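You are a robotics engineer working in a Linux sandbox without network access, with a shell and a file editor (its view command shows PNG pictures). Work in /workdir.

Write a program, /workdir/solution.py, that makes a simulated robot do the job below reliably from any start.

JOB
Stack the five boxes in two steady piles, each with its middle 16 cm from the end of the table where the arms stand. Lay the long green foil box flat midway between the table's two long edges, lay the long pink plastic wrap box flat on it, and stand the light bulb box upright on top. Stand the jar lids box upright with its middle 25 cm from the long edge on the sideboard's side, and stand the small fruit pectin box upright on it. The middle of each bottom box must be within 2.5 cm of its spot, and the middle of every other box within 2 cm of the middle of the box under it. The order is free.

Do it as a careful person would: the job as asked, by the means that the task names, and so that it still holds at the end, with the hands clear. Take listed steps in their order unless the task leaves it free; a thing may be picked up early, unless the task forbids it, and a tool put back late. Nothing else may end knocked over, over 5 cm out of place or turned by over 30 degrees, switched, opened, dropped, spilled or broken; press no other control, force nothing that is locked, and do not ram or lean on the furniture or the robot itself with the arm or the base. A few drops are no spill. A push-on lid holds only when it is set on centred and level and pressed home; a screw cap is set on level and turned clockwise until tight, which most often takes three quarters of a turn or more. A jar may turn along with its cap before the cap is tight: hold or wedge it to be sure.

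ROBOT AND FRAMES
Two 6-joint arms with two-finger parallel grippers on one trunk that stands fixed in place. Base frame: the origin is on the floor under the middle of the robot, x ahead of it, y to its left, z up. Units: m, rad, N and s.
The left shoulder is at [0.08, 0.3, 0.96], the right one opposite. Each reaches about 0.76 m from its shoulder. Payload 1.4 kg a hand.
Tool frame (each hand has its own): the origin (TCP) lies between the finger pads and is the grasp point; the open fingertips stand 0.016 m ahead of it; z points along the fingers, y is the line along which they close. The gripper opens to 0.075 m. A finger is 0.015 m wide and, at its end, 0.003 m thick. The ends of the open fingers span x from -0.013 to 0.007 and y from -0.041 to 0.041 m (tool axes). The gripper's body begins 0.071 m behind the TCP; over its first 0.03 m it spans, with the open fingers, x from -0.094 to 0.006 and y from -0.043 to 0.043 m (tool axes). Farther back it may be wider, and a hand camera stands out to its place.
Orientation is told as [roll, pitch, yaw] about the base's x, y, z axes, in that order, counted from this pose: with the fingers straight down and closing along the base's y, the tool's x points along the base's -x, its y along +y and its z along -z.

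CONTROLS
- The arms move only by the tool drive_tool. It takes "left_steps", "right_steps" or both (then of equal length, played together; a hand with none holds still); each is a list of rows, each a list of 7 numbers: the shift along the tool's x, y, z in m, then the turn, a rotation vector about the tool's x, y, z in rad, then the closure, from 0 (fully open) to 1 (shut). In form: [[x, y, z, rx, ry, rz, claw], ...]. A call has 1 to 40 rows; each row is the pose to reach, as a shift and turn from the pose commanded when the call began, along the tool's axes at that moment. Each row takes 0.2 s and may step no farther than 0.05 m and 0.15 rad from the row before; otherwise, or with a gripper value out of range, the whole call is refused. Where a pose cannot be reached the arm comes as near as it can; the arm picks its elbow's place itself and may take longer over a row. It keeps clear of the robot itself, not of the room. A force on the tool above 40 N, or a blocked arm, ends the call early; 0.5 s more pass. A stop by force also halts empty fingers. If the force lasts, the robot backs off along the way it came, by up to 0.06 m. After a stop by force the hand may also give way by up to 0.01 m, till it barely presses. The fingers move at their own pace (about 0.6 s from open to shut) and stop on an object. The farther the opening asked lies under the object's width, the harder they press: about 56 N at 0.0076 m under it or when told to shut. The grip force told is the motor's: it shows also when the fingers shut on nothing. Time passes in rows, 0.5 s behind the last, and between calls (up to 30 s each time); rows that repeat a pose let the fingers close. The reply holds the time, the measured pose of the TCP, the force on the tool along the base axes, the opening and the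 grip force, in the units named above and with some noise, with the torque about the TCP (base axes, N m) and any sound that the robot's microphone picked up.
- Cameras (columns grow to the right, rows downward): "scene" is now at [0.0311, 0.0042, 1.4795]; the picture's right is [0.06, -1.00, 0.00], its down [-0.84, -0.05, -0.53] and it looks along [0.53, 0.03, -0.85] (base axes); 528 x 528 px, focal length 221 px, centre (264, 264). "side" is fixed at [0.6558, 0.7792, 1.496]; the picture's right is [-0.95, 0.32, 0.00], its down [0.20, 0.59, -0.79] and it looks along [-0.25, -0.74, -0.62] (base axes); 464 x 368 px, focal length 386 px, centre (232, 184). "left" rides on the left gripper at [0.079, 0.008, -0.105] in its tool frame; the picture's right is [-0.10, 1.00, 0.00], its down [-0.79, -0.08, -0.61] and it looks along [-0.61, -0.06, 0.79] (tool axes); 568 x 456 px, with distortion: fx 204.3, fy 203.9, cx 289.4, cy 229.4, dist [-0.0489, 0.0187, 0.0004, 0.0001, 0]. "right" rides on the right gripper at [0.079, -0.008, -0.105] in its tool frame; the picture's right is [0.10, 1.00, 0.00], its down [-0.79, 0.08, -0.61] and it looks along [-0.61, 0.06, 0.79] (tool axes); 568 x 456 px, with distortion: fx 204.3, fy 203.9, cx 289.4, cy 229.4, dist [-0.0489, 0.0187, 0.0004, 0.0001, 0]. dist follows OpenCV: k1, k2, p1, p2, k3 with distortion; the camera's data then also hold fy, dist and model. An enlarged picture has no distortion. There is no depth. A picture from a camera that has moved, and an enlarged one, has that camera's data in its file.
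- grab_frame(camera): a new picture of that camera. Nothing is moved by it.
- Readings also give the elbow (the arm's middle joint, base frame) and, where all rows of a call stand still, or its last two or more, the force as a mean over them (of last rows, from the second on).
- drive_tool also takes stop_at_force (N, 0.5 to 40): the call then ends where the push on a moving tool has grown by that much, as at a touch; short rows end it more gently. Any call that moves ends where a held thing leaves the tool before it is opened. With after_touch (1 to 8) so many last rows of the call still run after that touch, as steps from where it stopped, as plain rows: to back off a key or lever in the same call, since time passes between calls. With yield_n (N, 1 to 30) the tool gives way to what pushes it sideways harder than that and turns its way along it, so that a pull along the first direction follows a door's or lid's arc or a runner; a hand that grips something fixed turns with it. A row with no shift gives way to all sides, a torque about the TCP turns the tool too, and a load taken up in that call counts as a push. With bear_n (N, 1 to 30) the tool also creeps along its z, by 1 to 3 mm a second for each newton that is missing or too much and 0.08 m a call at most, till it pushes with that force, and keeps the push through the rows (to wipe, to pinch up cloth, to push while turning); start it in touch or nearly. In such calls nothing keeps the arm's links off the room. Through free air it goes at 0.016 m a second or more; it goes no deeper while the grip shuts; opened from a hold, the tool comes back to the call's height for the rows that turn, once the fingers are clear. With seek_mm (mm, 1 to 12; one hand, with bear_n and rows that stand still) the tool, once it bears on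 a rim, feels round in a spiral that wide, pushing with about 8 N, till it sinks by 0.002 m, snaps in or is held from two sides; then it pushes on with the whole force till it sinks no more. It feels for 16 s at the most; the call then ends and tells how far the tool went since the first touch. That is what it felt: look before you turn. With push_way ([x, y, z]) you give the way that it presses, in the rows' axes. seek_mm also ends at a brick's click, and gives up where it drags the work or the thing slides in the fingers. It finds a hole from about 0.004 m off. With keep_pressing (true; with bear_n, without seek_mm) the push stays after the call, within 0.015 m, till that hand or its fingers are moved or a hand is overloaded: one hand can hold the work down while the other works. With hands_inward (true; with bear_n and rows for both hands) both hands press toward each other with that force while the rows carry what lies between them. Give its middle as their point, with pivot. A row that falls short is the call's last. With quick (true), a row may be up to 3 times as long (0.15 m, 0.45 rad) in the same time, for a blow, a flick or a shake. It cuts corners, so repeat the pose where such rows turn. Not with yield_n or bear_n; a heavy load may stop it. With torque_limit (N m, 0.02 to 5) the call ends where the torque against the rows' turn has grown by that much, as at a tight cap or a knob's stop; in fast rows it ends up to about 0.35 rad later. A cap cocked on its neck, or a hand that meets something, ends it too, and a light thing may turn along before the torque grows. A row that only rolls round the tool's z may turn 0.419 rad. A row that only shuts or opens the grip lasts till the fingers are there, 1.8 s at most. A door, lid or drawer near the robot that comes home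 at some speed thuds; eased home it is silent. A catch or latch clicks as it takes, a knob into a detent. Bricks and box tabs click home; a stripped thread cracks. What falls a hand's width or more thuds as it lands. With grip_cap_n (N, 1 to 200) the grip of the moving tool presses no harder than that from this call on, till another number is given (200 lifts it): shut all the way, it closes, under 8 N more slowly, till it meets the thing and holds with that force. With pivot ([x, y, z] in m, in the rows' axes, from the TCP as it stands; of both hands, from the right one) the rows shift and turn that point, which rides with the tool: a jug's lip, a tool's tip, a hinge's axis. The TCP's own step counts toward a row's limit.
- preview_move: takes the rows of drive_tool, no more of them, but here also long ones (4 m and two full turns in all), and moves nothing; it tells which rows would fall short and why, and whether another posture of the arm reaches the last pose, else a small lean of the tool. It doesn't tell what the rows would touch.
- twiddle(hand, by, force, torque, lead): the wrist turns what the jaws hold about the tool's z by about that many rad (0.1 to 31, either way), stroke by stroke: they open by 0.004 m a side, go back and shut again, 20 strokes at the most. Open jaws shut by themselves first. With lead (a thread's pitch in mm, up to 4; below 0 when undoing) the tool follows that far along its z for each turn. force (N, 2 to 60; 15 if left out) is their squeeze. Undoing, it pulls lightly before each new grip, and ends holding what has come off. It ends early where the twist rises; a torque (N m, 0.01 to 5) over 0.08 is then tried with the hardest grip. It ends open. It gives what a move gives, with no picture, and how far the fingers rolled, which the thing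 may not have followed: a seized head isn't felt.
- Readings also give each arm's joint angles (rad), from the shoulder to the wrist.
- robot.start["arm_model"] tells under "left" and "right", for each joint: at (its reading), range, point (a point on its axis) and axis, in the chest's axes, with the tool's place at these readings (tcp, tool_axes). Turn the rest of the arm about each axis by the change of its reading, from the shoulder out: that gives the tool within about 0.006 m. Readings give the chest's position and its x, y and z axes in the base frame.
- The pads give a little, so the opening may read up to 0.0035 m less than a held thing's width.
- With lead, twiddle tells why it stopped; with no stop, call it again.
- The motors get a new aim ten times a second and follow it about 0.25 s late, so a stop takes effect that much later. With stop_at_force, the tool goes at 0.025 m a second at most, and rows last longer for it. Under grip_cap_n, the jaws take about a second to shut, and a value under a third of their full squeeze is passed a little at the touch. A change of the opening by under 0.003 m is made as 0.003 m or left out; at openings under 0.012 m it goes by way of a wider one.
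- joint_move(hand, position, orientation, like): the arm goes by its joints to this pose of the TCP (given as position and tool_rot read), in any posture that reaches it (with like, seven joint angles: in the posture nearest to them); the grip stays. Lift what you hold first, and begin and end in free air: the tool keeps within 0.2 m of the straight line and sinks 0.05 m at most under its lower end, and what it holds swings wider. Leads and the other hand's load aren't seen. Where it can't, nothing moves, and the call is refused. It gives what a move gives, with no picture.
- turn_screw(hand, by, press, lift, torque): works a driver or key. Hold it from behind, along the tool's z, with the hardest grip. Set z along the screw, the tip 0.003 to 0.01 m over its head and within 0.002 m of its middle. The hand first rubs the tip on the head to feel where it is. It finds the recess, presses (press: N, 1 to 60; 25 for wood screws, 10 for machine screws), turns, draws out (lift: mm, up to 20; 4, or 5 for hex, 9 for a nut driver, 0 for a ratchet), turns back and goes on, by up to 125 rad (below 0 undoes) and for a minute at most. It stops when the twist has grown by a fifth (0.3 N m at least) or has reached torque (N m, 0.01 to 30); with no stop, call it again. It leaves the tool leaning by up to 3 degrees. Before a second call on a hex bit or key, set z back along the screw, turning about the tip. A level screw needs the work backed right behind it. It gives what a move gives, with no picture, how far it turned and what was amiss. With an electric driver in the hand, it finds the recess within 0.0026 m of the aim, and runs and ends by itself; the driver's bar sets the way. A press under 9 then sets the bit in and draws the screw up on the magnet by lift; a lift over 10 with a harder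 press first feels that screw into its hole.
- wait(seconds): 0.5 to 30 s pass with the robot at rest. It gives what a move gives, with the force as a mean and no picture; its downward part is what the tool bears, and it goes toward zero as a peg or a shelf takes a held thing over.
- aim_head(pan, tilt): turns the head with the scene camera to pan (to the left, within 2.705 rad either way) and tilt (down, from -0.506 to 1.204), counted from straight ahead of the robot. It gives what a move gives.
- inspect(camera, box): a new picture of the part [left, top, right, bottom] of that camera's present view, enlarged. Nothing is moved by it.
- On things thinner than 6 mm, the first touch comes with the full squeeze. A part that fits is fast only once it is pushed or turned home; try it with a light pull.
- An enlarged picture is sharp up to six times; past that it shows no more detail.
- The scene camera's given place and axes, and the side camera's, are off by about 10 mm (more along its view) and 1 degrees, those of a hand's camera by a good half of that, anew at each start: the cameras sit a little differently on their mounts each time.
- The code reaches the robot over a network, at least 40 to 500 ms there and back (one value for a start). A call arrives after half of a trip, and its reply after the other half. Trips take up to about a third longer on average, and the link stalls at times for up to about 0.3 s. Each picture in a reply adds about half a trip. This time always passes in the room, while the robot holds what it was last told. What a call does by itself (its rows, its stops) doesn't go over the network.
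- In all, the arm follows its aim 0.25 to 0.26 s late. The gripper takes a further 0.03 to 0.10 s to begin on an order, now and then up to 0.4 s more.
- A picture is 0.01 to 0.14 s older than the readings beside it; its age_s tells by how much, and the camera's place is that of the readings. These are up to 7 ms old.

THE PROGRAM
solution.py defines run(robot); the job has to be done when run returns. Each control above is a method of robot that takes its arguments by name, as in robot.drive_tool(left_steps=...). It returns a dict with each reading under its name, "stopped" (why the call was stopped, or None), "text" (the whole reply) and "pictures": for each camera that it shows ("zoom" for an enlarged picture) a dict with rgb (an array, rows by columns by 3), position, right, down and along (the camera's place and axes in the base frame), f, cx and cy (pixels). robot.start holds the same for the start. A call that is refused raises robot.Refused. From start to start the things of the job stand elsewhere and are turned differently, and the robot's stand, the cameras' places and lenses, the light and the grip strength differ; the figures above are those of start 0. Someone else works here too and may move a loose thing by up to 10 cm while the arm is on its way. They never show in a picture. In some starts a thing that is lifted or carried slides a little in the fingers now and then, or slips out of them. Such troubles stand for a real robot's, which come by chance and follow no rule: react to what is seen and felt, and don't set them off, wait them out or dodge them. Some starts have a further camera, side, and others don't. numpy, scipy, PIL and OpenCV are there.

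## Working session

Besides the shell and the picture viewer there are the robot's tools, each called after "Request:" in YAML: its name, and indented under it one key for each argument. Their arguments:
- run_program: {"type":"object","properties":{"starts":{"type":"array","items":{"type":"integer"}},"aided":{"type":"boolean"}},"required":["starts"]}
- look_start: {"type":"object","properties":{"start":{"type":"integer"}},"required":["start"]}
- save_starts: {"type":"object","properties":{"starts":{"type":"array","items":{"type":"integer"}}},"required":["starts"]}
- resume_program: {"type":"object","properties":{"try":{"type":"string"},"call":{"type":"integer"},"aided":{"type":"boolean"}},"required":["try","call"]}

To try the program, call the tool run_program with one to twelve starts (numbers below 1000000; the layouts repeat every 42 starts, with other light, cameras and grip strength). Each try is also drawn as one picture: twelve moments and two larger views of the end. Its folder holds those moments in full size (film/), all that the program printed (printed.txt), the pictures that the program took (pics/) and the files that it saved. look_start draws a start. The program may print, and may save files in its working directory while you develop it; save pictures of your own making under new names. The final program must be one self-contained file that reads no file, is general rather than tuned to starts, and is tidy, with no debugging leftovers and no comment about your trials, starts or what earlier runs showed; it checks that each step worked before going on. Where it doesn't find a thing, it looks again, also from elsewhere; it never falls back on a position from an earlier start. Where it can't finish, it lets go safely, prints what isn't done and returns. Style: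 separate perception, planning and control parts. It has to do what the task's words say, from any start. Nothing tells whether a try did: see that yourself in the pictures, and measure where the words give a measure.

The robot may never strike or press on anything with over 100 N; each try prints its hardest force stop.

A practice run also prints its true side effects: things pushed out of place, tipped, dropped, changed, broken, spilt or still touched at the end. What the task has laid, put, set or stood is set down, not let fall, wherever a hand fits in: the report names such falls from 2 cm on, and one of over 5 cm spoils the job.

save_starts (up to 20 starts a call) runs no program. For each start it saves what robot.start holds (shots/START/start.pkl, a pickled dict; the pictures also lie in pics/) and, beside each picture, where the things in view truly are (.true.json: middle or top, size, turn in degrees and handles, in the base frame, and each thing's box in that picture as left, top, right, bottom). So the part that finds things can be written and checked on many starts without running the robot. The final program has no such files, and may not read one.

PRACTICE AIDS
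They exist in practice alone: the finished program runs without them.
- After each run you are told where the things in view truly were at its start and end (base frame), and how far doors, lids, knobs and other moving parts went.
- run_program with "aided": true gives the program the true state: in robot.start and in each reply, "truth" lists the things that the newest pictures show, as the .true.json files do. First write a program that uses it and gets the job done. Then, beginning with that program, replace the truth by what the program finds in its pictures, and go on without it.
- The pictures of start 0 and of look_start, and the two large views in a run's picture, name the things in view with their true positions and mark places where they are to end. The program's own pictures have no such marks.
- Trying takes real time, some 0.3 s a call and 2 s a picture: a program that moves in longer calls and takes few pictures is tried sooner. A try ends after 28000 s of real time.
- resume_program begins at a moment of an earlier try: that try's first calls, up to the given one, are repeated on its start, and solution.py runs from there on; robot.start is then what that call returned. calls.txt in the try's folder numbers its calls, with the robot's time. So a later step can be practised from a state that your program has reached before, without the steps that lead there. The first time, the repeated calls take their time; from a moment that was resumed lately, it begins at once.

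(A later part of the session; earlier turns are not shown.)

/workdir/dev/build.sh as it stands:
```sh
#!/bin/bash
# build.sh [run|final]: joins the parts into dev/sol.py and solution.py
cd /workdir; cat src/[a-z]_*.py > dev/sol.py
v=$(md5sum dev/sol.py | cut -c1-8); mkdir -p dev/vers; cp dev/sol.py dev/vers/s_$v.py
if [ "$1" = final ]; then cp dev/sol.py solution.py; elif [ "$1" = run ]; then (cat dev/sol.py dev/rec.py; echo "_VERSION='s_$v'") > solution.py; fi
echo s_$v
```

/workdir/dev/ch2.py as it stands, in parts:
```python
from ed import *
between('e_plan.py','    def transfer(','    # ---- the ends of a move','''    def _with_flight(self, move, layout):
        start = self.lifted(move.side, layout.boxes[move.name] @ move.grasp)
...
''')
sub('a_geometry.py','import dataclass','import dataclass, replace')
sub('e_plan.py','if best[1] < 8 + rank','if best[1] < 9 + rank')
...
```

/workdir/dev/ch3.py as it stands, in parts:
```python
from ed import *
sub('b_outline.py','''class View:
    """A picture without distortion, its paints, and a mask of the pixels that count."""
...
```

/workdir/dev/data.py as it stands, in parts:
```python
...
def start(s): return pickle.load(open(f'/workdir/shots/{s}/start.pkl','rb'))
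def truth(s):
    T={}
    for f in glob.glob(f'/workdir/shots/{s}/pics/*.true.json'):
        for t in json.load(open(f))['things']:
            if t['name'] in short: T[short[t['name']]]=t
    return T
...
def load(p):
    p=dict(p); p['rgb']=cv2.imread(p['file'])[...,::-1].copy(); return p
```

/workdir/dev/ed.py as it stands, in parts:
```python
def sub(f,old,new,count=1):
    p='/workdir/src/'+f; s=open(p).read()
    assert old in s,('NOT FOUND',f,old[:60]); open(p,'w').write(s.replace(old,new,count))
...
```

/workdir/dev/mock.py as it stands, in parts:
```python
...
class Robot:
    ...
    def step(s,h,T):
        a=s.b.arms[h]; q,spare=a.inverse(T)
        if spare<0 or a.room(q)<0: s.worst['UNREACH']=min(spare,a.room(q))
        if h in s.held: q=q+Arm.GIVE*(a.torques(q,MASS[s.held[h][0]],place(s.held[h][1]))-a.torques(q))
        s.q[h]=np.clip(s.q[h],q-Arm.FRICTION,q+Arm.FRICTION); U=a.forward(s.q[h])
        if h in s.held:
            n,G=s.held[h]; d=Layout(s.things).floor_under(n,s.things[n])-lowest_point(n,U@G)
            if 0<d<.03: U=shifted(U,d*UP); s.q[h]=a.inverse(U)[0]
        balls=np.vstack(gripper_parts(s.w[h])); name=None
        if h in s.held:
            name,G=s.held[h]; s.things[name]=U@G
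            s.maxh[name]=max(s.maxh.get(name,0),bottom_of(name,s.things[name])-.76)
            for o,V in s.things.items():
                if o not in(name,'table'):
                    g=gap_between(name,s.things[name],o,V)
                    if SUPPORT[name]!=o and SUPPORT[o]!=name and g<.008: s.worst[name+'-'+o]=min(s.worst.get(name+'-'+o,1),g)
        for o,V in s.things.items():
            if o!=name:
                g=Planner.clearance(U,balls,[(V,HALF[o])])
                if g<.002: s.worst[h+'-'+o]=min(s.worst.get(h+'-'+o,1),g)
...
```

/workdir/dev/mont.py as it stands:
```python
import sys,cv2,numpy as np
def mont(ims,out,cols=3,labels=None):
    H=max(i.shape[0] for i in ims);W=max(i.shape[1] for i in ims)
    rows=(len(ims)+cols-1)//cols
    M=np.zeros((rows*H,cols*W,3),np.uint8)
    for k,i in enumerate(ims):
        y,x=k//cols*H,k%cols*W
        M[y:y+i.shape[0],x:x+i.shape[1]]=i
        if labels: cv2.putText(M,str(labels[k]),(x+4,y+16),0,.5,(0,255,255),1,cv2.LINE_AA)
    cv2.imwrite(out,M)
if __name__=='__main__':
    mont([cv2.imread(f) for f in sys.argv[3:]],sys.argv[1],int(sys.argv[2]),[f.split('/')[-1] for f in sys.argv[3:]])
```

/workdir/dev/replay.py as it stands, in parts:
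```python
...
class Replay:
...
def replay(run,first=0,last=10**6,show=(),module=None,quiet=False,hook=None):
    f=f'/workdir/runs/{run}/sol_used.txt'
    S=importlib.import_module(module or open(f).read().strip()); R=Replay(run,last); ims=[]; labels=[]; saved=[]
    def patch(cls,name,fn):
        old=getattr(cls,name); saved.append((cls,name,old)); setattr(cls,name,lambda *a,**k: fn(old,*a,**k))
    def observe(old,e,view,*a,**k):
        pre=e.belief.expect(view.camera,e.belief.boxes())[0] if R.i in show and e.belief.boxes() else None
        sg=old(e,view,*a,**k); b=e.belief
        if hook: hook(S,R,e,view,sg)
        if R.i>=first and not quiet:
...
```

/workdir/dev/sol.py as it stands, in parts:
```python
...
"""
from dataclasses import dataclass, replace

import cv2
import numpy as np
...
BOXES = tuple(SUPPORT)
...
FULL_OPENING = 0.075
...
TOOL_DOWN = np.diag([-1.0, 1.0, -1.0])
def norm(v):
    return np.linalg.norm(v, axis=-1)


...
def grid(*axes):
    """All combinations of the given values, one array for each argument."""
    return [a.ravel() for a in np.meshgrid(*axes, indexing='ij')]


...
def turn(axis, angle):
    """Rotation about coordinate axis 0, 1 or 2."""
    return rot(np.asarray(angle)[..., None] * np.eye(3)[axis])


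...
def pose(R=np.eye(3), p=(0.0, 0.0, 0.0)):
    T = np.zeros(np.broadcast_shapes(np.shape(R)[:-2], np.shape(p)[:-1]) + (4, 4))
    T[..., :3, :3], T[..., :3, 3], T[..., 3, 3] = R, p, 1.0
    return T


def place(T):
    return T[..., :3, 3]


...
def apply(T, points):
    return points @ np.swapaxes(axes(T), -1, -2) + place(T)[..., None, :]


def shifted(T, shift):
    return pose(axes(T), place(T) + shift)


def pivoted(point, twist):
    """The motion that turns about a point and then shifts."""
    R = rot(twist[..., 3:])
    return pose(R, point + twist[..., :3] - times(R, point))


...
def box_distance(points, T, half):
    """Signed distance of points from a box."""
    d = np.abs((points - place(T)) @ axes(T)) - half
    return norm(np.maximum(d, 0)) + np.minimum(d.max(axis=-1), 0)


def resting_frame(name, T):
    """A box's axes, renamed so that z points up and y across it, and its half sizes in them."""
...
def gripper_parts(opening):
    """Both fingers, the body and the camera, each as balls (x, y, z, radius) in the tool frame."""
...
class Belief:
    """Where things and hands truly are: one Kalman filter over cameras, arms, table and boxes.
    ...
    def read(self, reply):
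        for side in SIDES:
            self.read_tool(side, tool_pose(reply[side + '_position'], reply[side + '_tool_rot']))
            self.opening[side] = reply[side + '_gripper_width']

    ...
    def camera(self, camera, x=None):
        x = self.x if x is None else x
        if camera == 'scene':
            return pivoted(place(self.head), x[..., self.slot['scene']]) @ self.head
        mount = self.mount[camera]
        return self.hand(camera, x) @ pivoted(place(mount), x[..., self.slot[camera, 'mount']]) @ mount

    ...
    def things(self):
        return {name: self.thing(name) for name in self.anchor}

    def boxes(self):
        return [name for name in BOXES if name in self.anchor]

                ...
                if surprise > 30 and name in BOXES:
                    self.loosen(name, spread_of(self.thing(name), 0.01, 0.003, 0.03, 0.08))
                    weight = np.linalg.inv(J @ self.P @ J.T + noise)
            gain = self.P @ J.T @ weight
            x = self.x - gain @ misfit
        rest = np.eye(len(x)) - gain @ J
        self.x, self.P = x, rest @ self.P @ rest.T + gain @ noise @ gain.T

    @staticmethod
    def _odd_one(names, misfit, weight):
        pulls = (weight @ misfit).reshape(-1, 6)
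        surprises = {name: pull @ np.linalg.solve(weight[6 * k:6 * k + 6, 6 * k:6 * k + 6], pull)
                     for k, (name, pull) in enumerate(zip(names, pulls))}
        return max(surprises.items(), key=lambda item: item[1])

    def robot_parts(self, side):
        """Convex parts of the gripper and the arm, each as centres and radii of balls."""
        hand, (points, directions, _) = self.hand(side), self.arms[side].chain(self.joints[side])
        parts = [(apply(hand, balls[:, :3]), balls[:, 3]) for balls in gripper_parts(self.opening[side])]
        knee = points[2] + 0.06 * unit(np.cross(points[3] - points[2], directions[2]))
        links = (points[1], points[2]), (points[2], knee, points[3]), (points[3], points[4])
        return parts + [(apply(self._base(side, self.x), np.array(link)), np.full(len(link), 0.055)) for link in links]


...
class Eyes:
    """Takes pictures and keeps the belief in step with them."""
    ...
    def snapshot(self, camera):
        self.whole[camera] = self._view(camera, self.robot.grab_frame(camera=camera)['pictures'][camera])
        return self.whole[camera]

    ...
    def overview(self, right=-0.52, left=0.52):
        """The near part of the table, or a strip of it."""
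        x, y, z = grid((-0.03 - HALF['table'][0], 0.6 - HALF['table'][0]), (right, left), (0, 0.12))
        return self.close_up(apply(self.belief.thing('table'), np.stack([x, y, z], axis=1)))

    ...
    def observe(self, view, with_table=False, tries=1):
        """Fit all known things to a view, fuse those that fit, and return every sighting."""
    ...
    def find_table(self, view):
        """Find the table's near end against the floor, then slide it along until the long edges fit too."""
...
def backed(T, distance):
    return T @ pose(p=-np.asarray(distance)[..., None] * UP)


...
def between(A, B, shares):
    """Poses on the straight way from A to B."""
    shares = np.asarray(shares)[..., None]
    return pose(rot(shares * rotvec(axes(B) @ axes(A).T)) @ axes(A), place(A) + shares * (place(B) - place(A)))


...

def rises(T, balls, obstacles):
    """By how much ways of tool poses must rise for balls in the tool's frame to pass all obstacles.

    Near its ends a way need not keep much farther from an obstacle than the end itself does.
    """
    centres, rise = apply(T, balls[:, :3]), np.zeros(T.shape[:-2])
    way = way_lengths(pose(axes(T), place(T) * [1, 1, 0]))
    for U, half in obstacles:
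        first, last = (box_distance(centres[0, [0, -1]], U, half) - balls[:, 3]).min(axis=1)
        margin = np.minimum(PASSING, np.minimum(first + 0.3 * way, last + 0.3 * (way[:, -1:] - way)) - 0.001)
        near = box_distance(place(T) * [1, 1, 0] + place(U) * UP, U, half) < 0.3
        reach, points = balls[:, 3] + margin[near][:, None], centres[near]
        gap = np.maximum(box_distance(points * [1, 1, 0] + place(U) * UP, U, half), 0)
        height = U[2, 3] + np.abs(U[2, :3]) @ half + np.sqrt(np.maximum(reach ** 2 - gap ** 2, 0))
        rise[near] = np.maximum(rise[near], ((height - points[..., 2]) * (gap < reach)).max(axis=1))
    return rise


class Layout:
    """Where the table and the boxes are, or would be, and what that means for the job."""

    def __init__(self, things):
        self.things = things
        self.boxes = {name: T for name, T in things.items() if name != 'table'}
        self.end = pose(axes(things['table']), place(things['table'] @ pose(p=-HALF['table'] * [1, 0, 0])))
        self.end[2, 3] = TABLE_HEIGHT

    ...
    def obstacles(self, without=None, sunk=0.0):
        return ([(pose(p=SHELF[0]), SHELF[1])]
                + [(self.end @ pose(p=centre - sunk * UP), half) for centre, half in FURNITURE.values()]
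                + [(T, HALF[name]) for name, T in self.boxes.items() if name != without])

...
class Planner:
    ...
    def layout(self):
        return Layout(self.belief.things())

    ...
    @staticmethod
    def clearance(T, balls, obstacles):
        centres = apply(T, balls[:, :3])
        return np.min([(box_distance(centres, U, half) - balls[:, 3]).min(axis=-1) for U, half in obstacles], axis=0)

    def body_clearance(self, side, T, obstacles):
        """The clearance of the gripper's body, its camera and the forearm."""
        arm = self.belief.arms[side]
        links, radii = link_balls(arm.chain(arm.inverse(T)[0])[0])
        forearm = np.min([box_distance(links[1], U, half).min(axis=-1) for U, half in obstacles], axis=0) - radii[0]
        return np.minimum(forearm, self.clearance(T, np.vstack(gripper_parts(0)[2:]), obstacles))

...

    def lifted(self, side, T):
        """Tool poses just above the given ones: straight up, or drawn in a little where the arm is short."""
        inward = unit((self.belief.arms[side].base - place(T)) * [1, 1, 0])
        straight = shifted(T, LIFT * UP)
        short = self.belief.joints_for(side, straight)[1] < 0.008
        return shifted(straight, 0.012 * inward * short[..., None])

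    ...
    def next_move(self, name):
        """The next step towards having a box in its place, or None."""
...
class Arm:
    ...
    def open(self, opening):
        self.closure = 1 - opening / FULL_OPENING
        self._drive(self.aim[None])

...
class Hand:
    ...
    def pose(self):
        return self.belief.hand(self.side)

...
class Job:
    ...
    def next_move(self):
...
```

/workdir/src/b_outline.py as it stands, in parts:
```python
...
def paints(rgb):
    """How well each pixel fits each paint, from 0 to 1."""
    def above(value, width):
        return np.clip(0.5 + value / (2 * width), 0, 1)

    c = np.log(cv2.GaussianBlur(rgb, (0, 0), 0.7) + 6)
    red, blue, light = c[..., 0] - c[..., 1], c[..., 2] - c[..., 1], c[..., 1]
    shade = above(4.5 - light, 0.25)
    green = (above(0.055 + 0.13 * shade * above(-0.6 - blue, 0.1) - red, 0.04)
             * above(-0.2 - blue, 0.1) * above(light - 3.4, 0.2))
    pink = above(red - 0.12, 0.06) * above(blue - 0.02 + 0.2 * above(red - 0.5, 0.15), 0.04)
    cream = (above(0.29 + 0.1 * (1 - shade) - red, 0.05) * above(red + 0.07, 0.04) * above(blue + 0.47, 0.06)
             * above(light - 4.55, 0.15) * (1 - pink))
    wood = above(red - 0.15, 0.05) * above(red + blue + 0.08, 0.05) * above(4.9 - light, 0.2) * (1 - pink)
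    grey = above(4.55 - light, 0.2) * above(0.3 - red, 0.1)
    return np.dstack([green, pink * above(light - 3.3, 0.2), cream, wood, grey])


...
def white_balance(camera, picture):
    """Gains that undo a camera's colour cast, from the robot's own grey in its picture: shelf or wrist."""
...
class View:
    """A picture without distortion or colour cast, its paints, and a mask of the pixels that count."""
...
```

```bash
cd /workdir/dev; export OMP_NUM_THREADS=1 OPENBLAS_NUM_THREADS=1; cat ed.py; cat > e1.py <<'E'
from ed import *
sub('a_geometry.py',"from dataclasses import dataclass, replace\n","from dataclasses import dataclass, replace\nfrom functools import cache\n")
between('e_plan.py',"    @staticmethod\n    def grasps(name, T, askew):","    def lifted(self, side, T):",'''    @staticmethod
    def grasps(name, T, askew):
        """Ways to take a box by its broad sides: tool poses in its frame, back-offs and costs."""
        frame, half = resting_frame(name, T)
        grasp, back, cost = grasps_of(tuple(half), askew)
        return frame @ grasp, back, cost

''')
sub('e_plan.py',"class Layout:",'''@cache
def grasps_of(half, askew):
    """Tool poses that fit round a level box of these half sizes, with their back-offs and costs.

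    Askew ones reach farther: they lean or are turned, and line the box up as the fingers close.
    """
    long = half[0] > 0.1
    offsets = np.array([0, 0.02, 0.035, 0.05, 0.08, 0.11] if long else [0, 0.012, 0.025, 0.04])
    offsets = offsets[offsets < half[0] - 0.017]
    depths = np.minimum((0.038, 0.028, 0.018, 0.008), 2 * half[2] - np.array((0.03, 0.03, 0.037, 0.037)))
    flip, tilt, offset, depth, lean, skew = grid(
        (0, np.pi), np.radians(np.arange(-60, 61, 10 if askew else 5)), np.union1d(-offsets, offsets),
        np.unique(depths if askew else depths[:3]), *np.radians((range(-16, 17, 4), range(-20, 21, 5)) if askew else ([0], [0])))
    grasp = pose(turn(2, flip) @ turn(1, tilt) @ TOOL_DOWN, np.stack([offset, 0 * offset, half[2] - depth], axis=1))
    middle = place(backed(grasp, (depth / np.cos(tilt) - 0.016) / 2))
    grasp = pivoted(middle, np.stack([0 * lean] * 3 + [lean, 0 * lean, skew], axis=1)) @ grasp
    back = (depth + 0.034) / np.cos(tilt)
    cost = ((tilt / 0.7) ** 2 + (offset / (0.035 if long else 0.025)) ** 2 + 60 * (depths.max() - depth)
            + (lean / 0.1) ** 2 + (skew / 0.2) ** 2)
    fingers = np.vstack(gripper_parts(min(FULL_OPENING, 2 * half[1] + 0.03))[:2])
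    fits = np.ones(len(grasp), bool)
    for share in (0, 0.3, 0.6):
        fits[fits] = clearance(backed(grasp[fits], share * back[fits]), fingers, [(np.eye(4), half)]) > 0.002
    return grasp[fits], back[fits], cost[fits]


class Layout:''')
between('e_plan.py',"    @staticmethod\n    def clearance(T, balls, obstacles):","    def body_clearance(self","")
sub('e_plan.py',"def rises(T, balls, obstacles):",'''def clearance(T, balls, obstacles):
    """How far balls that ride with the tool keep from all obstacles."""
    centres = apply(T, balls[:, :3])
    return np.min([(box_distance(centres, U, half) - balls[:, 3]).min(axis=-1) for U, half in obstacles], axis=0)


def rises(T, balls, obstacles):''')
E
python3 e1.py; sed -i 's/self\.clearance(/clearance(/g' ../src/e_plan.py; sed -i 's/Planner\.clearance(/clearance(/' mock.py; ./build.sh; cat > r22b.py <<'E'
import pickle,numpy as np,data,time
from sol import *
np.set_printoptions(precision=3,suppress=True,linewidth=200)
b=Belief(data.start(22)); b.__dict__.update(pickle.load(open('/workdir/v/b22.pkl','rb')))
P=Planner(b); L=P.layout(); T=L.boxes['bulbs']
for n in BOXES:
    t=time.time(); g,back,cost=P.grasps(n,L.boxes[n],True); print(n,len(g),len(P.grasps(n,L.boxes[n],False)[0]),time.time()-t)
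for out in (0,.01,.02,.03,.04,.05,.06):
    b.anchor['bulbs']=shifted(T,np.array([.94,.34,0])*out); b.x[b.slot['bulbs']]=0
    t=time.time(); m=P.next_move('bulbs')
    if m:
        G=m.grasp; print(out,m.side,round(m.cost,1),'tool z',G[:3,2],'y',G[:3,1],'p',G[:3,3],'to',place(m.target),round(time.time()-t))
    else: print(out,None,round(time.time()-t))
E
python3 r22b.py
```

```text
def sub(f,old,new,count=1):
    p='/workdir/src/'+f; s=open(p).read()
    assert old in s,('NOT FOUND',f,old[:60]); open(p,'w').write(s.replace(old,new,count))
def between(f,a,b,new):
    p='/workdir/src/'+f; s=open(p).read(); i=s.index(a); j=s.index(b,i) if b else len(s); open(p,'w').write(s[:i]+new+s[j:])
s_822446d1
foil 47130 1100 1.9171485900878906
wrap 47130 1100 0.003343820571899414
lids 36376 750 0.9855697154998779
pectin 22576 450 0.5659799575805664
bulbs 12364 1050 0.7043251991271973
0 left 10.6 tool z [ 0.86  -0.145 -0.49 ] y [ 0.087  0.986 -0.139] p [0.   0.   0.05] to [0.494 0.365 0.818] 2
0.01 left 11.9 tool z [ 0.747 -0.222 -0.627] y [ 0.173  0.975 -0.138] p [0.    0.    0.049] to [0.494 0.365 0.818] 2
0.02 left 13.3 tool z [ 0.847 -0.219 -0.485] y [ 0.173  0.975 -0.138] p [0.   0.   0.05] to [0.494 0.365 0.818] 3
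0.03 left 14.2 tool z [ 0.847 -0.219 -0.485] y [ 0.173  0.975 -0.138] p [0.   0.   0.05] to [0.494 0.365 0.818] 3
0.04 None 2
0.05 None 1
0.06 None 1
```

```bash
cd /workdir/dev; export OMP_NUM_THREADS=1 OPENBLAS_NUM_THREADS=1; cat > fits.py <<'E'
"""fits.py RUN...: close-up verifications against truth"""
import sys,importlib,numpy as np,replay,io,contextlib
for run in sys.argv[1:]:
    S=importlib.import_module(open(f'/workdir/runs/{run}/sol_used.txt').read().strip())
    out=[]; state={}
    old=S.Eyes._fit
    def fit(e,view,name,T):
        sg,U=old(e,view,name,T)
        if sys._getframe(1).f_code.co_name=='find':
            R=e.robot; t=R.truth.get(name)
            tb=R.truth.get('table'); 
            err=np.linalg.norm(S.place(U)[:2]-t['centre'][:2])*1000 if t else -1
            out.append(f"{R.i}{view.camera[0]}:{name[0]}{sg.seen:.0f}/{sg.share*100:.0f}e{err:.0f}{'' if U[2,2]>.9 else 'F'}")
        return sg,U
    S.Eyes._fit=fit
    with contextlib.redirect_stdout(io.StringIO()): replay.replay(run,0,140,quiet=True)
    S.Eyes._fit=old
    print(run,' '.join(out),flush=True)
E
ls ../runs | grep ^013 | tr '\n' ' '; R=($(ls ../runs | grep ^013)); (python3 fits.py ${R[@]:0:6} > ../v/f1.txt & python3 fits.py ${R[@]:6:6} > ../v/f2.txt; wait); cat ../v/f1.txt ../v/f2.txt | cut -c1-1500
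```

```text
013_start10 013_start14 013_start15 013_start16 013_start17 013_start19 013_start22 013_start25 013_start3 013_start45 013_start51 013_start59 013_start10 11s:f831/100e9 12s:b1402/100e7 13s:l1003/93e10 14s:p905/98e9 15s:w835/69e9
013_start14 11s:f800/100e4 12s:p815/100e3 13s:l869/100e3 14s:w818/98e5 15s:b1174/100e6 55s:f781/100e5
013_start15 11s:f831/98e6 12s:b1254/100e7 13s:l879/88e6 14s:p789/100e6 15s:w834/94e6
013_start16 11s:w864/61e24 12s:f852/100e26 13s:p1021/100e26 14s:b1361/100e24 15s:l1076/98e29 16s:w864/60e24F 17s:w864/59e24F 18s:w864/60e24F 19s:w872/56e25F 20s:w864/60e24 22s:w864/60e24 23s:w864/59e24F 24s:w864/61e24F 25s:w864/61e24F 26s:w864/59e24 28s:w865/66e24
013_start17 13s:w826/56e2 14s:b1248/100e4 15s:p799/100e2 16s:l811/100e1 17s:f849/98e1 18s:w826/53e2F 19s:w826/56e2F 20s:w826/53e2F 21s:w826/53e2 23s:w826/54e2 24s:w826/53e2F 25s:w826/53e2F 26s:w826/55e2F 27s:w826/54e2 54s:w826/53e3 55s:w826/53e3F 56s:w826/53e3F 57s:w826/54e2F 58s:w826/53e3 60s:w826/56e3 61s:w826/53e3F 62s:w826/54e3F 63s:w826/53e3F 64s:w826/53e3 69l:w797/100e5
013_start19 11s:p957/100e4 12s:b1279/100e17 13s:w831/61e11 14s:l973/100e5 15s:f857/93e9 16s:w831/55e12F 17s:w831/55e11F 18s:w831/55e12F 19s:w846/59e11F 20s:w831/57e12 22s:w831/55e12 23s:w831/57e12F 24s:w831/55e12F 25s:w831/55e12F 26s:w831/55e12 28s:w831/57e12 29s:w831/54e12F 30s:w831/54e12F 31s:w831/54e12F 32s:w831/54e12 33s:w846/59e11 59s:w831/54e12 60s:w831/54e12F 61s:w831/54e12F 62s:w831/54e12F 63s:w831/54e12 65s:w831/54e12 66s:w831/55e12F 67s:w831/52e12F 68s:w831/54e12F 69s:w831/54e12 71s:w831/54e12 72s:w831/54e12F 73s:w831/54e12F 74s:w831/55e12F 75s:w831/57e12 82l:w517/100e10
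013_start22 11s:f816/97e19 12s:p754/98e20 13s:b1095/98e16 14s:l946/81e20 15s:w656/75e18
013_start25 11s:p770/100e14 12s:l914/100e15 13s:f820/100e14 14s:b1163/99e12 15s:w775/95e13
013_start3 11s:w827/71e4 12s:b1315/100e7 13s:l941/100e1 14s:f822/100e3 15s:p853/100e3
013_start45 
013_start51 11s:f840/100e7 12s:p882/100e6 13s:l972/100e5 14s:b1270/100e6 15s:w823/53e5 16s:w823/54e5F 17s:w818/53e5F 18s:w831/55e5F 19s:w830/6e20F 20s:w823/54e5 22s:w818/55e5 23s:w818/53e5F 24s:w818/53e5F 25s:w818/53e5F 26s:w813/53e5 28s:w812/55e5 29s:w818/54e5F 30s:w812/53e5F 31s:w817/53e5F 32s:w818/53e5 33s:w826/6e20 59s:w823/55e5 60s:w823/54e5F 61s:w823/53e5F 62s:w831/54e5F 63s:w813/33e28F 64s:w823/53e5 66s:w813/56e5 67s:w813/54e5F 68s:w818/53e5F 69s:w808/55e5F 70s:w818/54e5 72s:w813/54e5 73s:w818/54e5F 74s:w818/53e5F 75s:w812/53e5F 76s:w813/54e5 81l:w708/88e5
013_start59 
```

```bash
cd /workdir/dev; export OMP_NUM_THREADS=1 OPENBLAS_NUM_THREADS=1; cat > w2.py <<'E'
import sys,numpy as np,cv2,data,sol as S
from mont import mont
ims=[]
for run,i in (('013_start17',13),('013_start19',13),('013_start51',15)):
    L=data.log(run); g=S.white_balance('scene',data.load(L[0][2]['pictures']['scene'])); print(g)
    p=data.load(L[i][2]['pictures']['zoom']); v=S.View(p,g)
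    ims.append(np.clip(v.rgb[...,::-1]*1.5,0,255).astype(np.uint8))
    ims.append((v.paints[...,[S.WOOD,S.GREEN,S.PINK]]*255).astype(np.uint8))
    print(run,v.rgb.shape)
mont([ims[k] for k in(0,2,4,1,3,5)],'/workdir/v/m.png',3,range(6))
E
python3 w2.py
```

```text
[0.93836995 0.96100651 0.99133092]
013_start17 (528, 528, 3)
[1.0456623  1.03602471 1.04659173]
013_start19 (528, 528, 3)
[1.02714732 1.03739235 1.05199617]
013_start51 (528, 528, 3)
```

View /workdir/v/m.png

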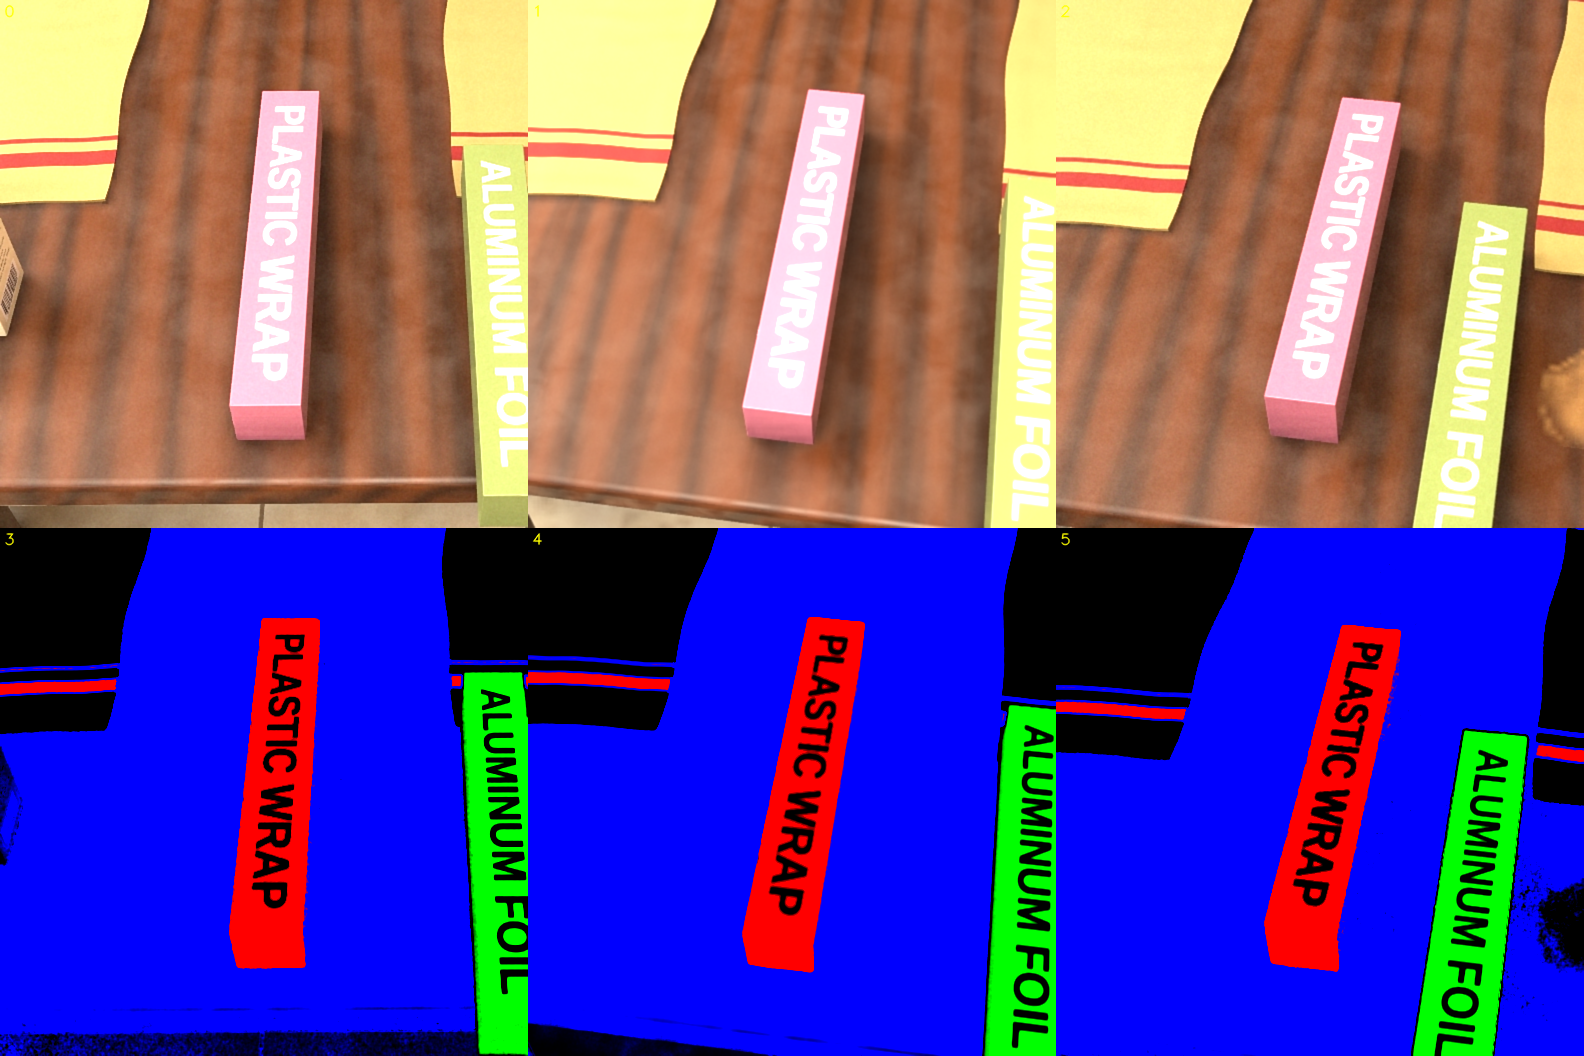

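```bash
cd /workdir/dev; export OMP_NUM_THREADS=1 OPENBLAS_NUM_THREADS=1; cat > w3.py <<'E'
import sys,numpy as np,cv2,data,sol as S
np.set_printoptions(precision=2,suppress=True,linewidth=220)
for run,i,rows in (('013_start17',13,((150,316),(250,311),(350,306))),('013_start19',13,((150,326),(250,311),(350,296))),('013_start51',15,((150,334),(250,313),(350,292)))):
    L=data.log(run); g=S.white_balance('scene',data.load(L[0][2]['pictures']['scene']))
    p=data.load(L[i][2]['pictures']['zoom']); v=S.View(p,g)
    for y,x in rows:
        c=v.rgb[y-2:y+3,x-4:x+22:2].mean(axis=0); l=np.log(c+6)
        print(run,y,'R',c[:,0].round(),'G',c[:,1].round()); print('     red',l[:,0]-l[:,1],'blue',l[:,2]-l[:,1])
E
python3 w3.py
```

```text
013_start17 150 R [231. 227. 119.  96.  92.  52.  48.  52.  56.  60.  68.  73.  77.] G [136. 138.  60.  53.  55.  29.  30.  32.  35.  36.  40.  42.  45.]
     red [0.51 0.48 0.65 0.55 0.48 0.51 0.4  0.41 0.42 0.45 0.47 0.49 0.49] blue [ 0.11  0.09 -0.02 -0.16 -0.15 -0.34 -0.33 -0.33 -0.33 -0.34 -0.38 -0.39 -0.4 ]
013_start17 250 R [234. 200.  95.  93.  85.  45.  46.  45.  47.  47.  49.  53.  58.] G [138. 122.  46.  53.  52.  25.  29.  28.  30.  30.  30.  32.  35.]
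     red [0.51 0.48 0.66 0.53 0.45 0.5  0.39 0.39 0.37 0.4  0.42 0.45 0.45] blue [ 0.1   0.06 -0.1  -0.18 -0.17 -0.35 -0.31 -0.29 -0.3  -0.34 -0.37 -0.35 -0.37]
013_start17 350 R [236. 133. 101.  98.  87.  58.  57.  55.  56.  56.  56.  55.  57.] G [144.  67.  55.  56.  53.  35.  37.  35.  35.  35.  35.  33.  36.]
     red [0.48 0.64 0.56 0.53 0.45 0.45 0.4  0.4  0.42 0.41 0.42 0.44 0.42] blue [ 0.1   0.02 -0.12 -0.14 -0.19 -0.35 -0.37 -0.35 -0.3  -0.32 -0.31 -0.35 -0.36]
013_start19 150 R [238. 238. 217. 115. 103.  94.  53.  51.  53.  56.  60.  63.  65.] G [141. 142. 132.  57.  55.  54.  30.  32.  33.  35.  37.  39.  40.]
     red [0.51 0.5  0.48 0.66 0.58 0.51 0.5  0.4  0.4  0.41 0.42 0.43 0.44] blue [ 0.1   0.1   0.07 -0.05 -0.16 -0.17 -0.31 -0.33 -0.32 -0.34 -0.35 -0.38 -0.39]
013_start19 250 R [242. 234. 133.  98.  95.  63.  49.  48.  49.  52.  53.  55.  57.] G [144. 145.  71.  54.  55.  35.  30.  31.  32.  34.  34.  34.  35.]
     red [0.5  0.47 0.59 0.56 0.51 0.52 0.43 0.39 0.37 0.38 0.39 0.42 0.43] blue [ 0.1   0.08 -0.01 -0.15 -0.15 -0.27 -0.3  -0.28 -0.3  -0.28 -0.29 -0.28 -0.31]
013_start19 350 R [244. 156.  99.  98.  85.  62.  61.  61.  62.  64.  66.  67.  68.] G [151.  87.  52.  55.  49.  35.  35.  36.  36.  38.  39.  39.  40.]
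     red [0.47 0.55 0.59 0.54 0.51 0.51 0.48 0.48 0.47 0.47 0.48 0.48 0.48] blue [ 0.08  0.03 -0.14 -0.17 -0.21 -0.36 -0.37 -0.38 -0.39 -0.39 -0.38 -0.39 -0.38]
013_start51 150 R [220. 220. 154.  97.  94.  91.  84.  65.  58.  59.  64.  68.  72.] G [125. 129.  84.  49.  50.  48.  46.  36.  35.  36.  38.  41.  44.]
     red [0.54 0.52 0.58 0.63 0.58 0.57 0.54 0.53 0.44 0.43 0.46 0.45 0.45] blue [ 0.11  0.09  0.04 -0.14 -0.17 -0.16 -0.18 -0.27 -0.35 -0.35 -0.32 -0.37 -0.34]
013_start51 250 R [223. 217. 121.  93.  89.  85.  81.  54.  39.  41.  42.  43.  46.] G [127. 130.  63.  52.  51.  49.  47.  31.  23.  26.  27.  26.  29.]
     red [0.54 0.49 0.6  0.53 0.52 0.51 0.49 0.49 0.44 0.39 0.38 0.42 0.41] blue [ 0.11  0.08 -0.02 -0.16 -0.17 -0.19 -0.19 -0.26 -0.34 -0.33 -0.34 -0.33 -0.31]
013_start51 350 R [229. 194.  98.  90.  87.  81.  79.  62.  51.  52.  51.  52.  55.] G [133. 116.  50.  52.  51.  47.  47.  36.  31.  32.  32.  33.  34.]
     red [0.52 0.49 0.63 0.51 0.5  0.49 0.46 0.47 0.42 0.43 0.4  0.4  0.42] blue [ 0.11  0.07 -0.09 -0.15 -0.17 -0.19 -0.18 -0.25 -0.39 -0.32 -0.33 -0.34 -0.32]
```

```bash
cd /workdir/dev; export OMP_NUM_THREADS=1 OPENBLAS_NUM_THREADS=1; cat > e2.py <<'E'
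from ed import *
sub('b_outline.py',"""    pink = above(red - 0.12, 0.06) * above(blue - 0.02 + 0.2 * above(red - 0.5, 0.15), 0.04)
""","""    pink = np.maximum(above(red - 0.12, 0.06) * above(blue - 0.02 + 0.2 * above(red - 0.5, 0.15), 0.04),
                      above(red - 0.42, 0.05) * above(blue + 0.75 * red - 0.14, 0.04) * above(0.85 - red, 0.1))
""")
E
python3 e2.py; ./build.sh; cat > w4.py <<'E'
"""w4.py seed n: random hand/scene pictures with paints"""
import sys,glob,os,numpy as np,cv2,data,sol as S
from mont import mont
rng=np.random.default_rng(int(sys.argv[1])); ims=[]; lab=[]
runs=[os.path.basename(d) for d in sorted(glob.glob('/workdir/runs/01[1-3]*'))]
for run in rng.choice(runs,int(sys.argv[2]),replace=False):
    L=data.log(run); best=None
    c=[(i,p) for i,(n,k,r) in enumerate(L) if isinstance(r,dict) and i>20 for p in r['pictures'].values() if p['camera']!='scene' and n=='grab_frame']
    if not c: continue
    for j in rng.choice(len(c),4):
        i,p=c[j]; cam=p['camera']; g=S.white_balance(cam,data.load(L[0][2]['pictures'][cam])); v=S.View(data.load(p),g)
        s=v.paints[...,S.PINK].sum()
        if best is None or s>best[0]: best=(s,v,f'{run} {i}')
    v=best[1]; ims+=[cv2.resize(np.clip(v.rgb[...,::-1]*1.3,0,255).astype(np.uint8),None,fx=.55,fy=.55),cv2.resize((v.paints[...,[S.WOOD,S.GREEN,S.PINK]]*255).astype(np.uint8),None,fx=.55,fy=.55)]; lab+=[best[2],'']
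mont(ims,'/workdir/v/m.png',6,lab)
E
python3 w4.py 0 15
```

```text
s_baac243e
```

View /workdir/v/m.png

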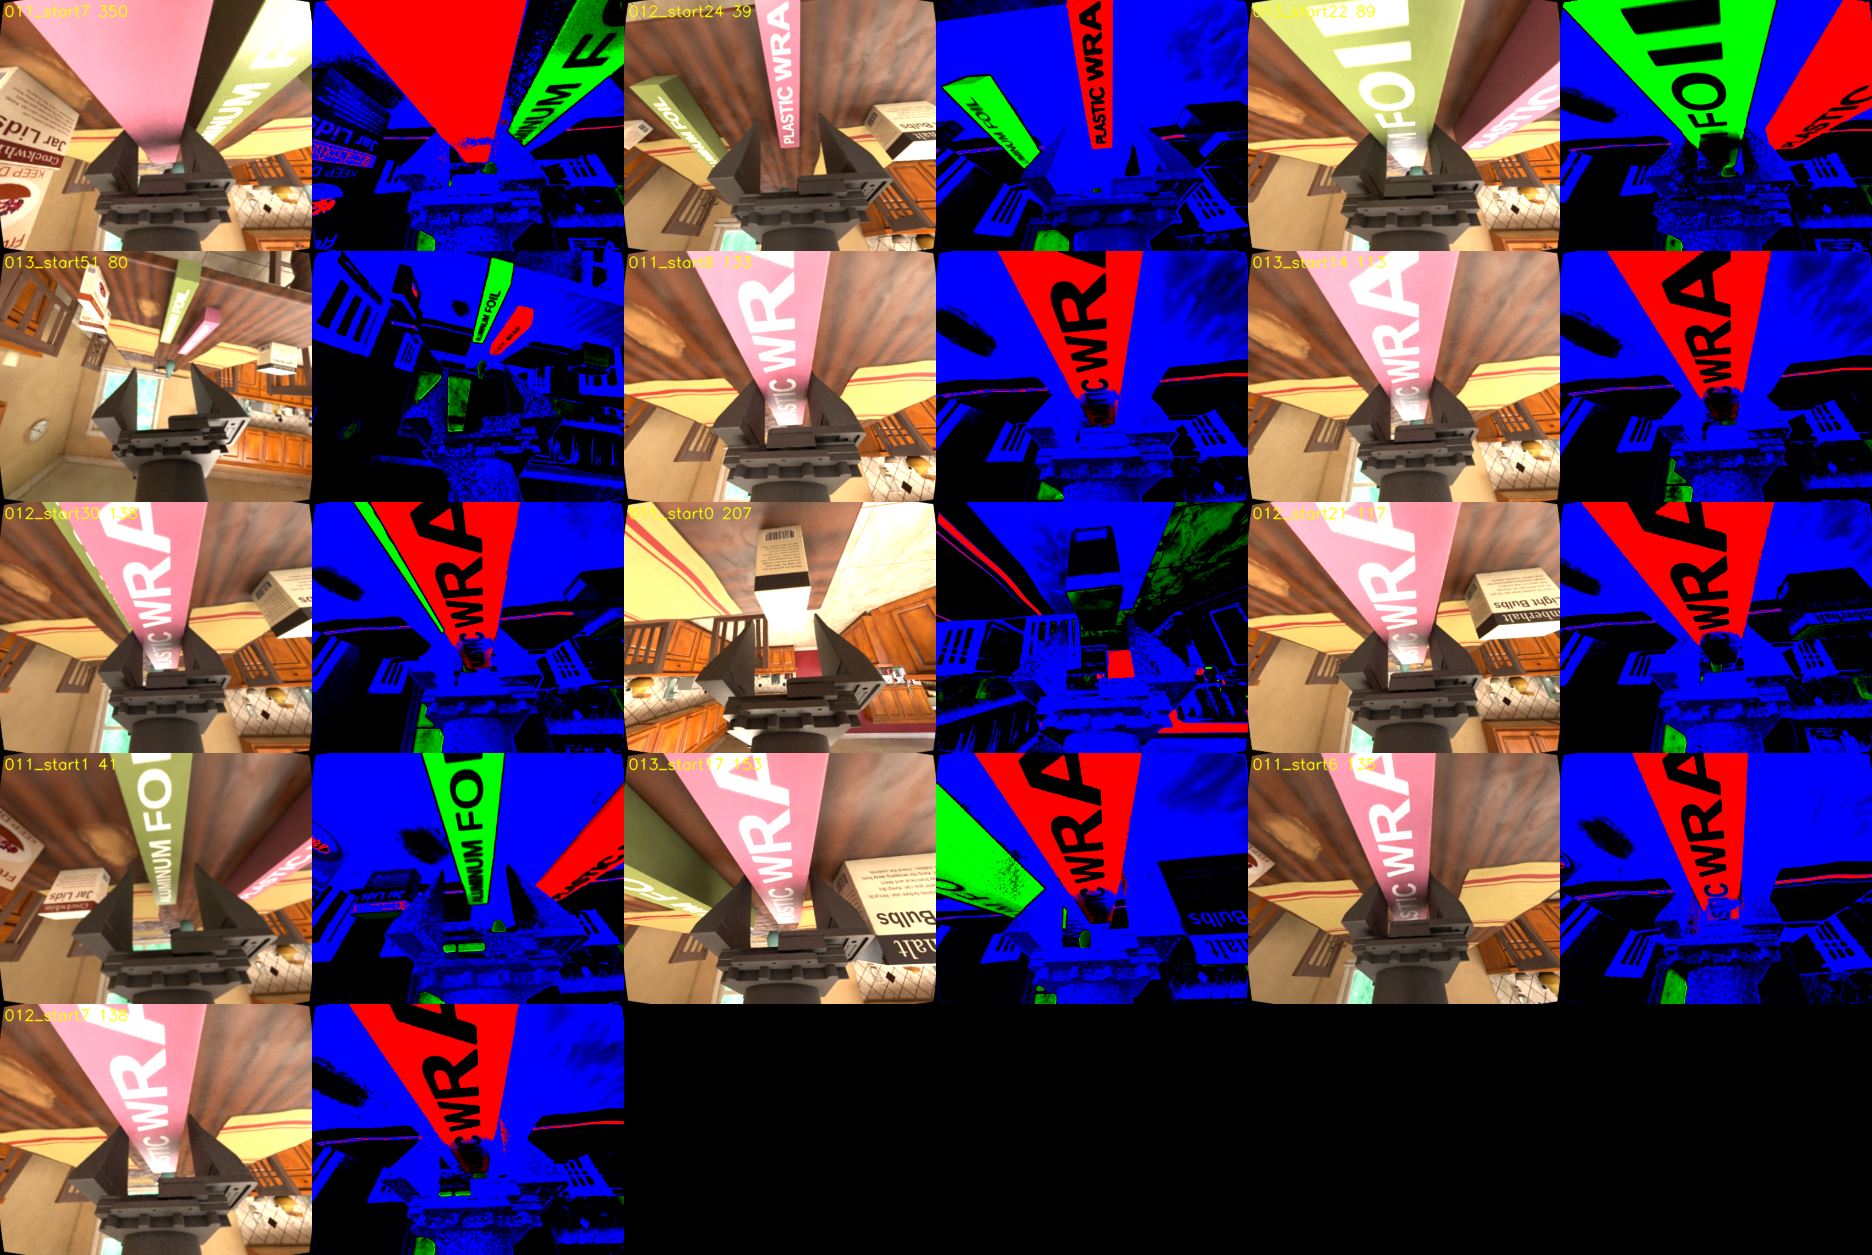

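```bash
cd /workdir/dev; export OMP_NUM_THREADS=1 OPENBLAS_NUM_THREADS=1; for r in 013_start17 013_start19 013_start51 013_start45 013_start59 013_start16; do echo $r; python3 replay.py $r 0 16 -m sol 2>&1 | cut -c1-220; done
```

```text
013_start17
8 s t737/73
DIVERGED 9 aim_head inspect
013_start19
8 s t808/54
9 s t1210/67
10 s t1210/65
013_start51
8 s t801/67
9 s t1193/76
10 s t1193/78
15 find scene ['foil', 'wrap', 'lids', 'pectin', 'bulbs'] (False,) [] -> {'bulbs': array([607., 532., 817.]), 'wrap': array([630., 148., 785.]), 'pectin': array([ 470., -195.,  810.]), 'lids': array([ 604., -258.,  805.]
013_start45
8 s t701/59
DIVERGED 9 aim_head inspect
013_start59
8 s t704/68
DIVERGED 9 aim_head inspect
013_start16
8 s t936/71
9 s t1220/72
10 s t1226/74
15 find scene ['foil', 'wrap', 'lids', 'pectin', 'bulbs'] (False,) [] -> {'pectin': array([ 429., -265.,  810.]), 'lids': array([ 576., -256.,  805.]), 'bulbs': array([414., 475., 818.]), 'wrap': array([469., 111., 785.]
```

```bash
cd /workdir/dev; export OMP_NUM_THREADS=1 OPENBLAS_NUM_THREADS=1; python3 replay.py 013_start19 0 10 -m sol -i 8,9
```

```text
8 s t808/54
9 s t1210/67
10 s t1210/65
```

View /workdir/v/m.png

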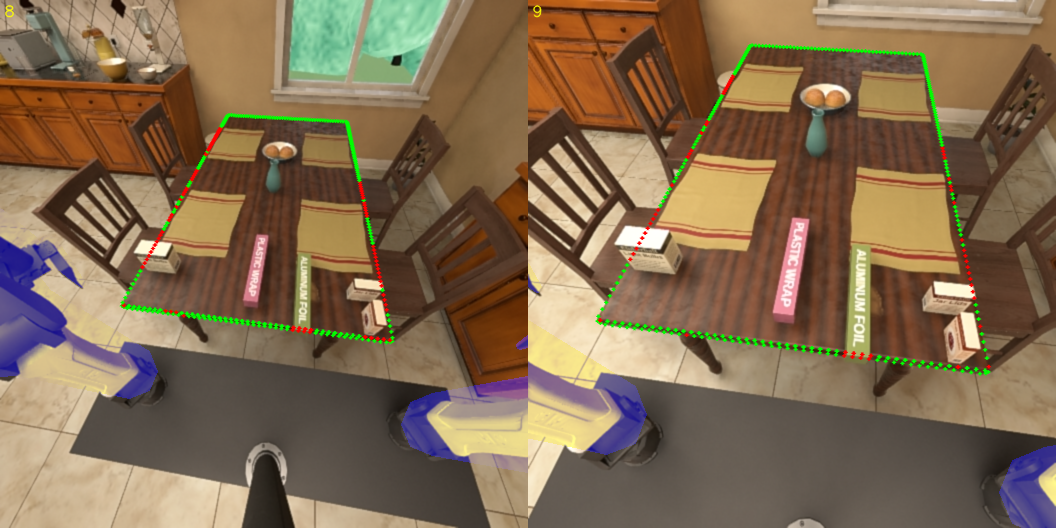

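```bash
cd /workdir/dev; export OMP_NUM_THREADS=1 OPENBLAS_NUM_THREADS=1; cat > tb.py <<'E'
import sys,glob,os,pickle,numpy as np,data,sol as S,replay
np.set_printoptions(precision=0,suppress=True,linewidth=200)
tabs=pickle.load(open('../v/tabs.pkl','rb'))
for run in sys.argv[1:]:
    R=replay.Replay(run,10**6); L=R.L
    i=next(i for i,(n,k,r) in enumerate(L) if n=='grab_frame' and k['camera']=='scene')
    b=S.Belief(R.start); e=S.Eyes(R,b); b.read(L[i-1][2]); R.i=i-1
    fits=[]; tr=S.track
    def track(view,poses,*a,**k):
        s=tr(view,poses,*a,**k); fits.append((s['table'].share,S.place(b.camera('scene')@s['table'].fitted))); return s
    S.track=track; v=e.snapshot('scene'); ok=e.find_table(v); S.track=tr
    best=max(fits,key=lambda f:f[0]); wrong=max([f[0] for f in fits if abs(f[1][1]-best[1][1])>.012],default=0)
    o=f'{run} {ok} {best[0]:.2f} wrong {wrong:.2f} n {sum(abs(f[1][1]-best[1][1])<.005 for f in fits)}'
    if ok:
        e.observe(v,with_table=True)
        if L[i+1][0]=='inspect': o+=f" over {e.observe(e.overview(),with_table=True)['table'].share:.2f}"
        t=np.round(tabs[int(run.split('start')[1])%42]/.05)*.05; E=S.Layout(b.things()).end
        o+=f' err {(S.place(E)[:2]-t[:2])*1000} yaw {np.degrees(np.arctan2(E[1,0],E[0,0])):.1f}'
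    print(o,flush=True)
E
R=($(ls ../runs | grep -E '^01[1-3]')); n=${#R[@]}; h=$((n/2)); (python3 tb.py ${R[@]:0:h} > ../v/f1.txt 2>&1 & python3 tb.py ${R[@]:h} > ../v/f2.txt 2>&1; wait); cat ../v/f1.txt ../v/f2.txt
```

```text
011_start0 True 0.75 wrong 0.34 n 5 over 0.81 err [10. 39.] yaw -1.5
011_start1 True 0.79 wrong 0.40 n 6 over 0.81 err [ 2. 21.] yaw 0.6
011_start4 True 0.56 wrong 0.36 n 4 over 0.68 err [  9. -17.] yaw 0.4
011_start5 True 0.78 wrong 0.32 n 5 over 0.84 err [15.  5.] yaw 0.2
011_start6 True 0.60 wrong 0.36 n 4 over 0.69 err [-3. -1.] yaw -0.6
011_start7 True 0.66 wrong 0.33 n 5 over 0.79 err [-3. -3.] yaw -0.0
011_start8 True 0.57 wrong 0.38 n 4 over 0.66 err [ 5. -1.] yaw 0.7
011_start9 True 0.65 wrong 0.37 n 6 over 0.74 err [-8. -1.] yaw -0.6
012_start11 True 0.60 wrong 0.35 n 4 over 0.71 err [ 4. -4.] yaw 1.2
012_start17 True 0.74 wrong 0.37 n 5 over 0.81 err [-3. -1.] yaw 0.4
012_start21 True 0.81 wrong 0.44 n 5 over 0.76 err [10.  5.] yaw 0.5
012_start22 True 0.67 wrong 0.41 n 5 over 0.74 err [-17.  -7.] yaw -0.3
012_start24 True 0.81 wrong 0.35 n 7 over 0.80 err [-7. -4.] yaw -0.6
012_start26 True 0.71 wrong 0.31 n 5 over 0.73 err [-10.  -3.] yaw -0.7
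012_start3 True 0.74 wrong 0.34 n 5 over 0.80 err [-5. -1.] yaw 0.5
012_start30 True 0.70 wrong 0.39 n 5 over 0.77 err [-5.  2.] yaw -0.2
012_start34 True 0.73 wrong 0.35 n 5 over 0.76 err [-4.  8.] yaw 0.7
012_start41 True 0.80 wrong 0.36 n 4 over 0.76 err [6. 5.] yaw -0.7
012_start7 True 0.66 wrong 0.32 n 5 over 0.76 err [-3. -3.] yaw -0.0
012_start9 True 0.65 wrong 0.37 n 6 over 0.76 err [-8. -1.] yaw -0.6
013_start10 True 0.79 wrong 0.33 n 6 over 0.83 err [6. 6.] yaw 0.4
013_start14 True 0.69 wrong 0.41 n 5 over 0.83 err [-3. -2.] yaw 0.6
013_start15 True 0.74 wrong 0.41 n 4 over 0.82 err [-3. -7.] yaw 0.3
013_start16 True 0.72 wrong 0.37 n 5 over 0.72 err [  1. -29.] yaw 1.5
013_start17 True 0.75 wrong 0.40 n 5 err [-3.  3.] yaw 0.3
013_start19 True 0.59 wrong 0.35 n 5 over 0.67 err [-10.  -1.] yaw 0.9
013_start22 True 0.67 wrong 0.40 n 4 over 0.72 err [-17.  -6.] yaw -0.3
013_start25 True 0.65 wrong 0.38 n 5 over 0.72 err [8. 9.] yaw 0.2
013_start3 True 0.74 wrong 0.33 n 5 over 0.79 err [-5. -1.] yaw 0.5
013_start45 True 0.64 wrong 0.31 n 4 err [2. 6.] yaw -0.5
013_start51 True 0.69 wrong 0.34 n 5 over 0.76 err [-4. -6.] yaw 0.2
013_start59 True 0.68 wrong 0.43 n 5 err [ 5. -8.] yaw 0.1
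```

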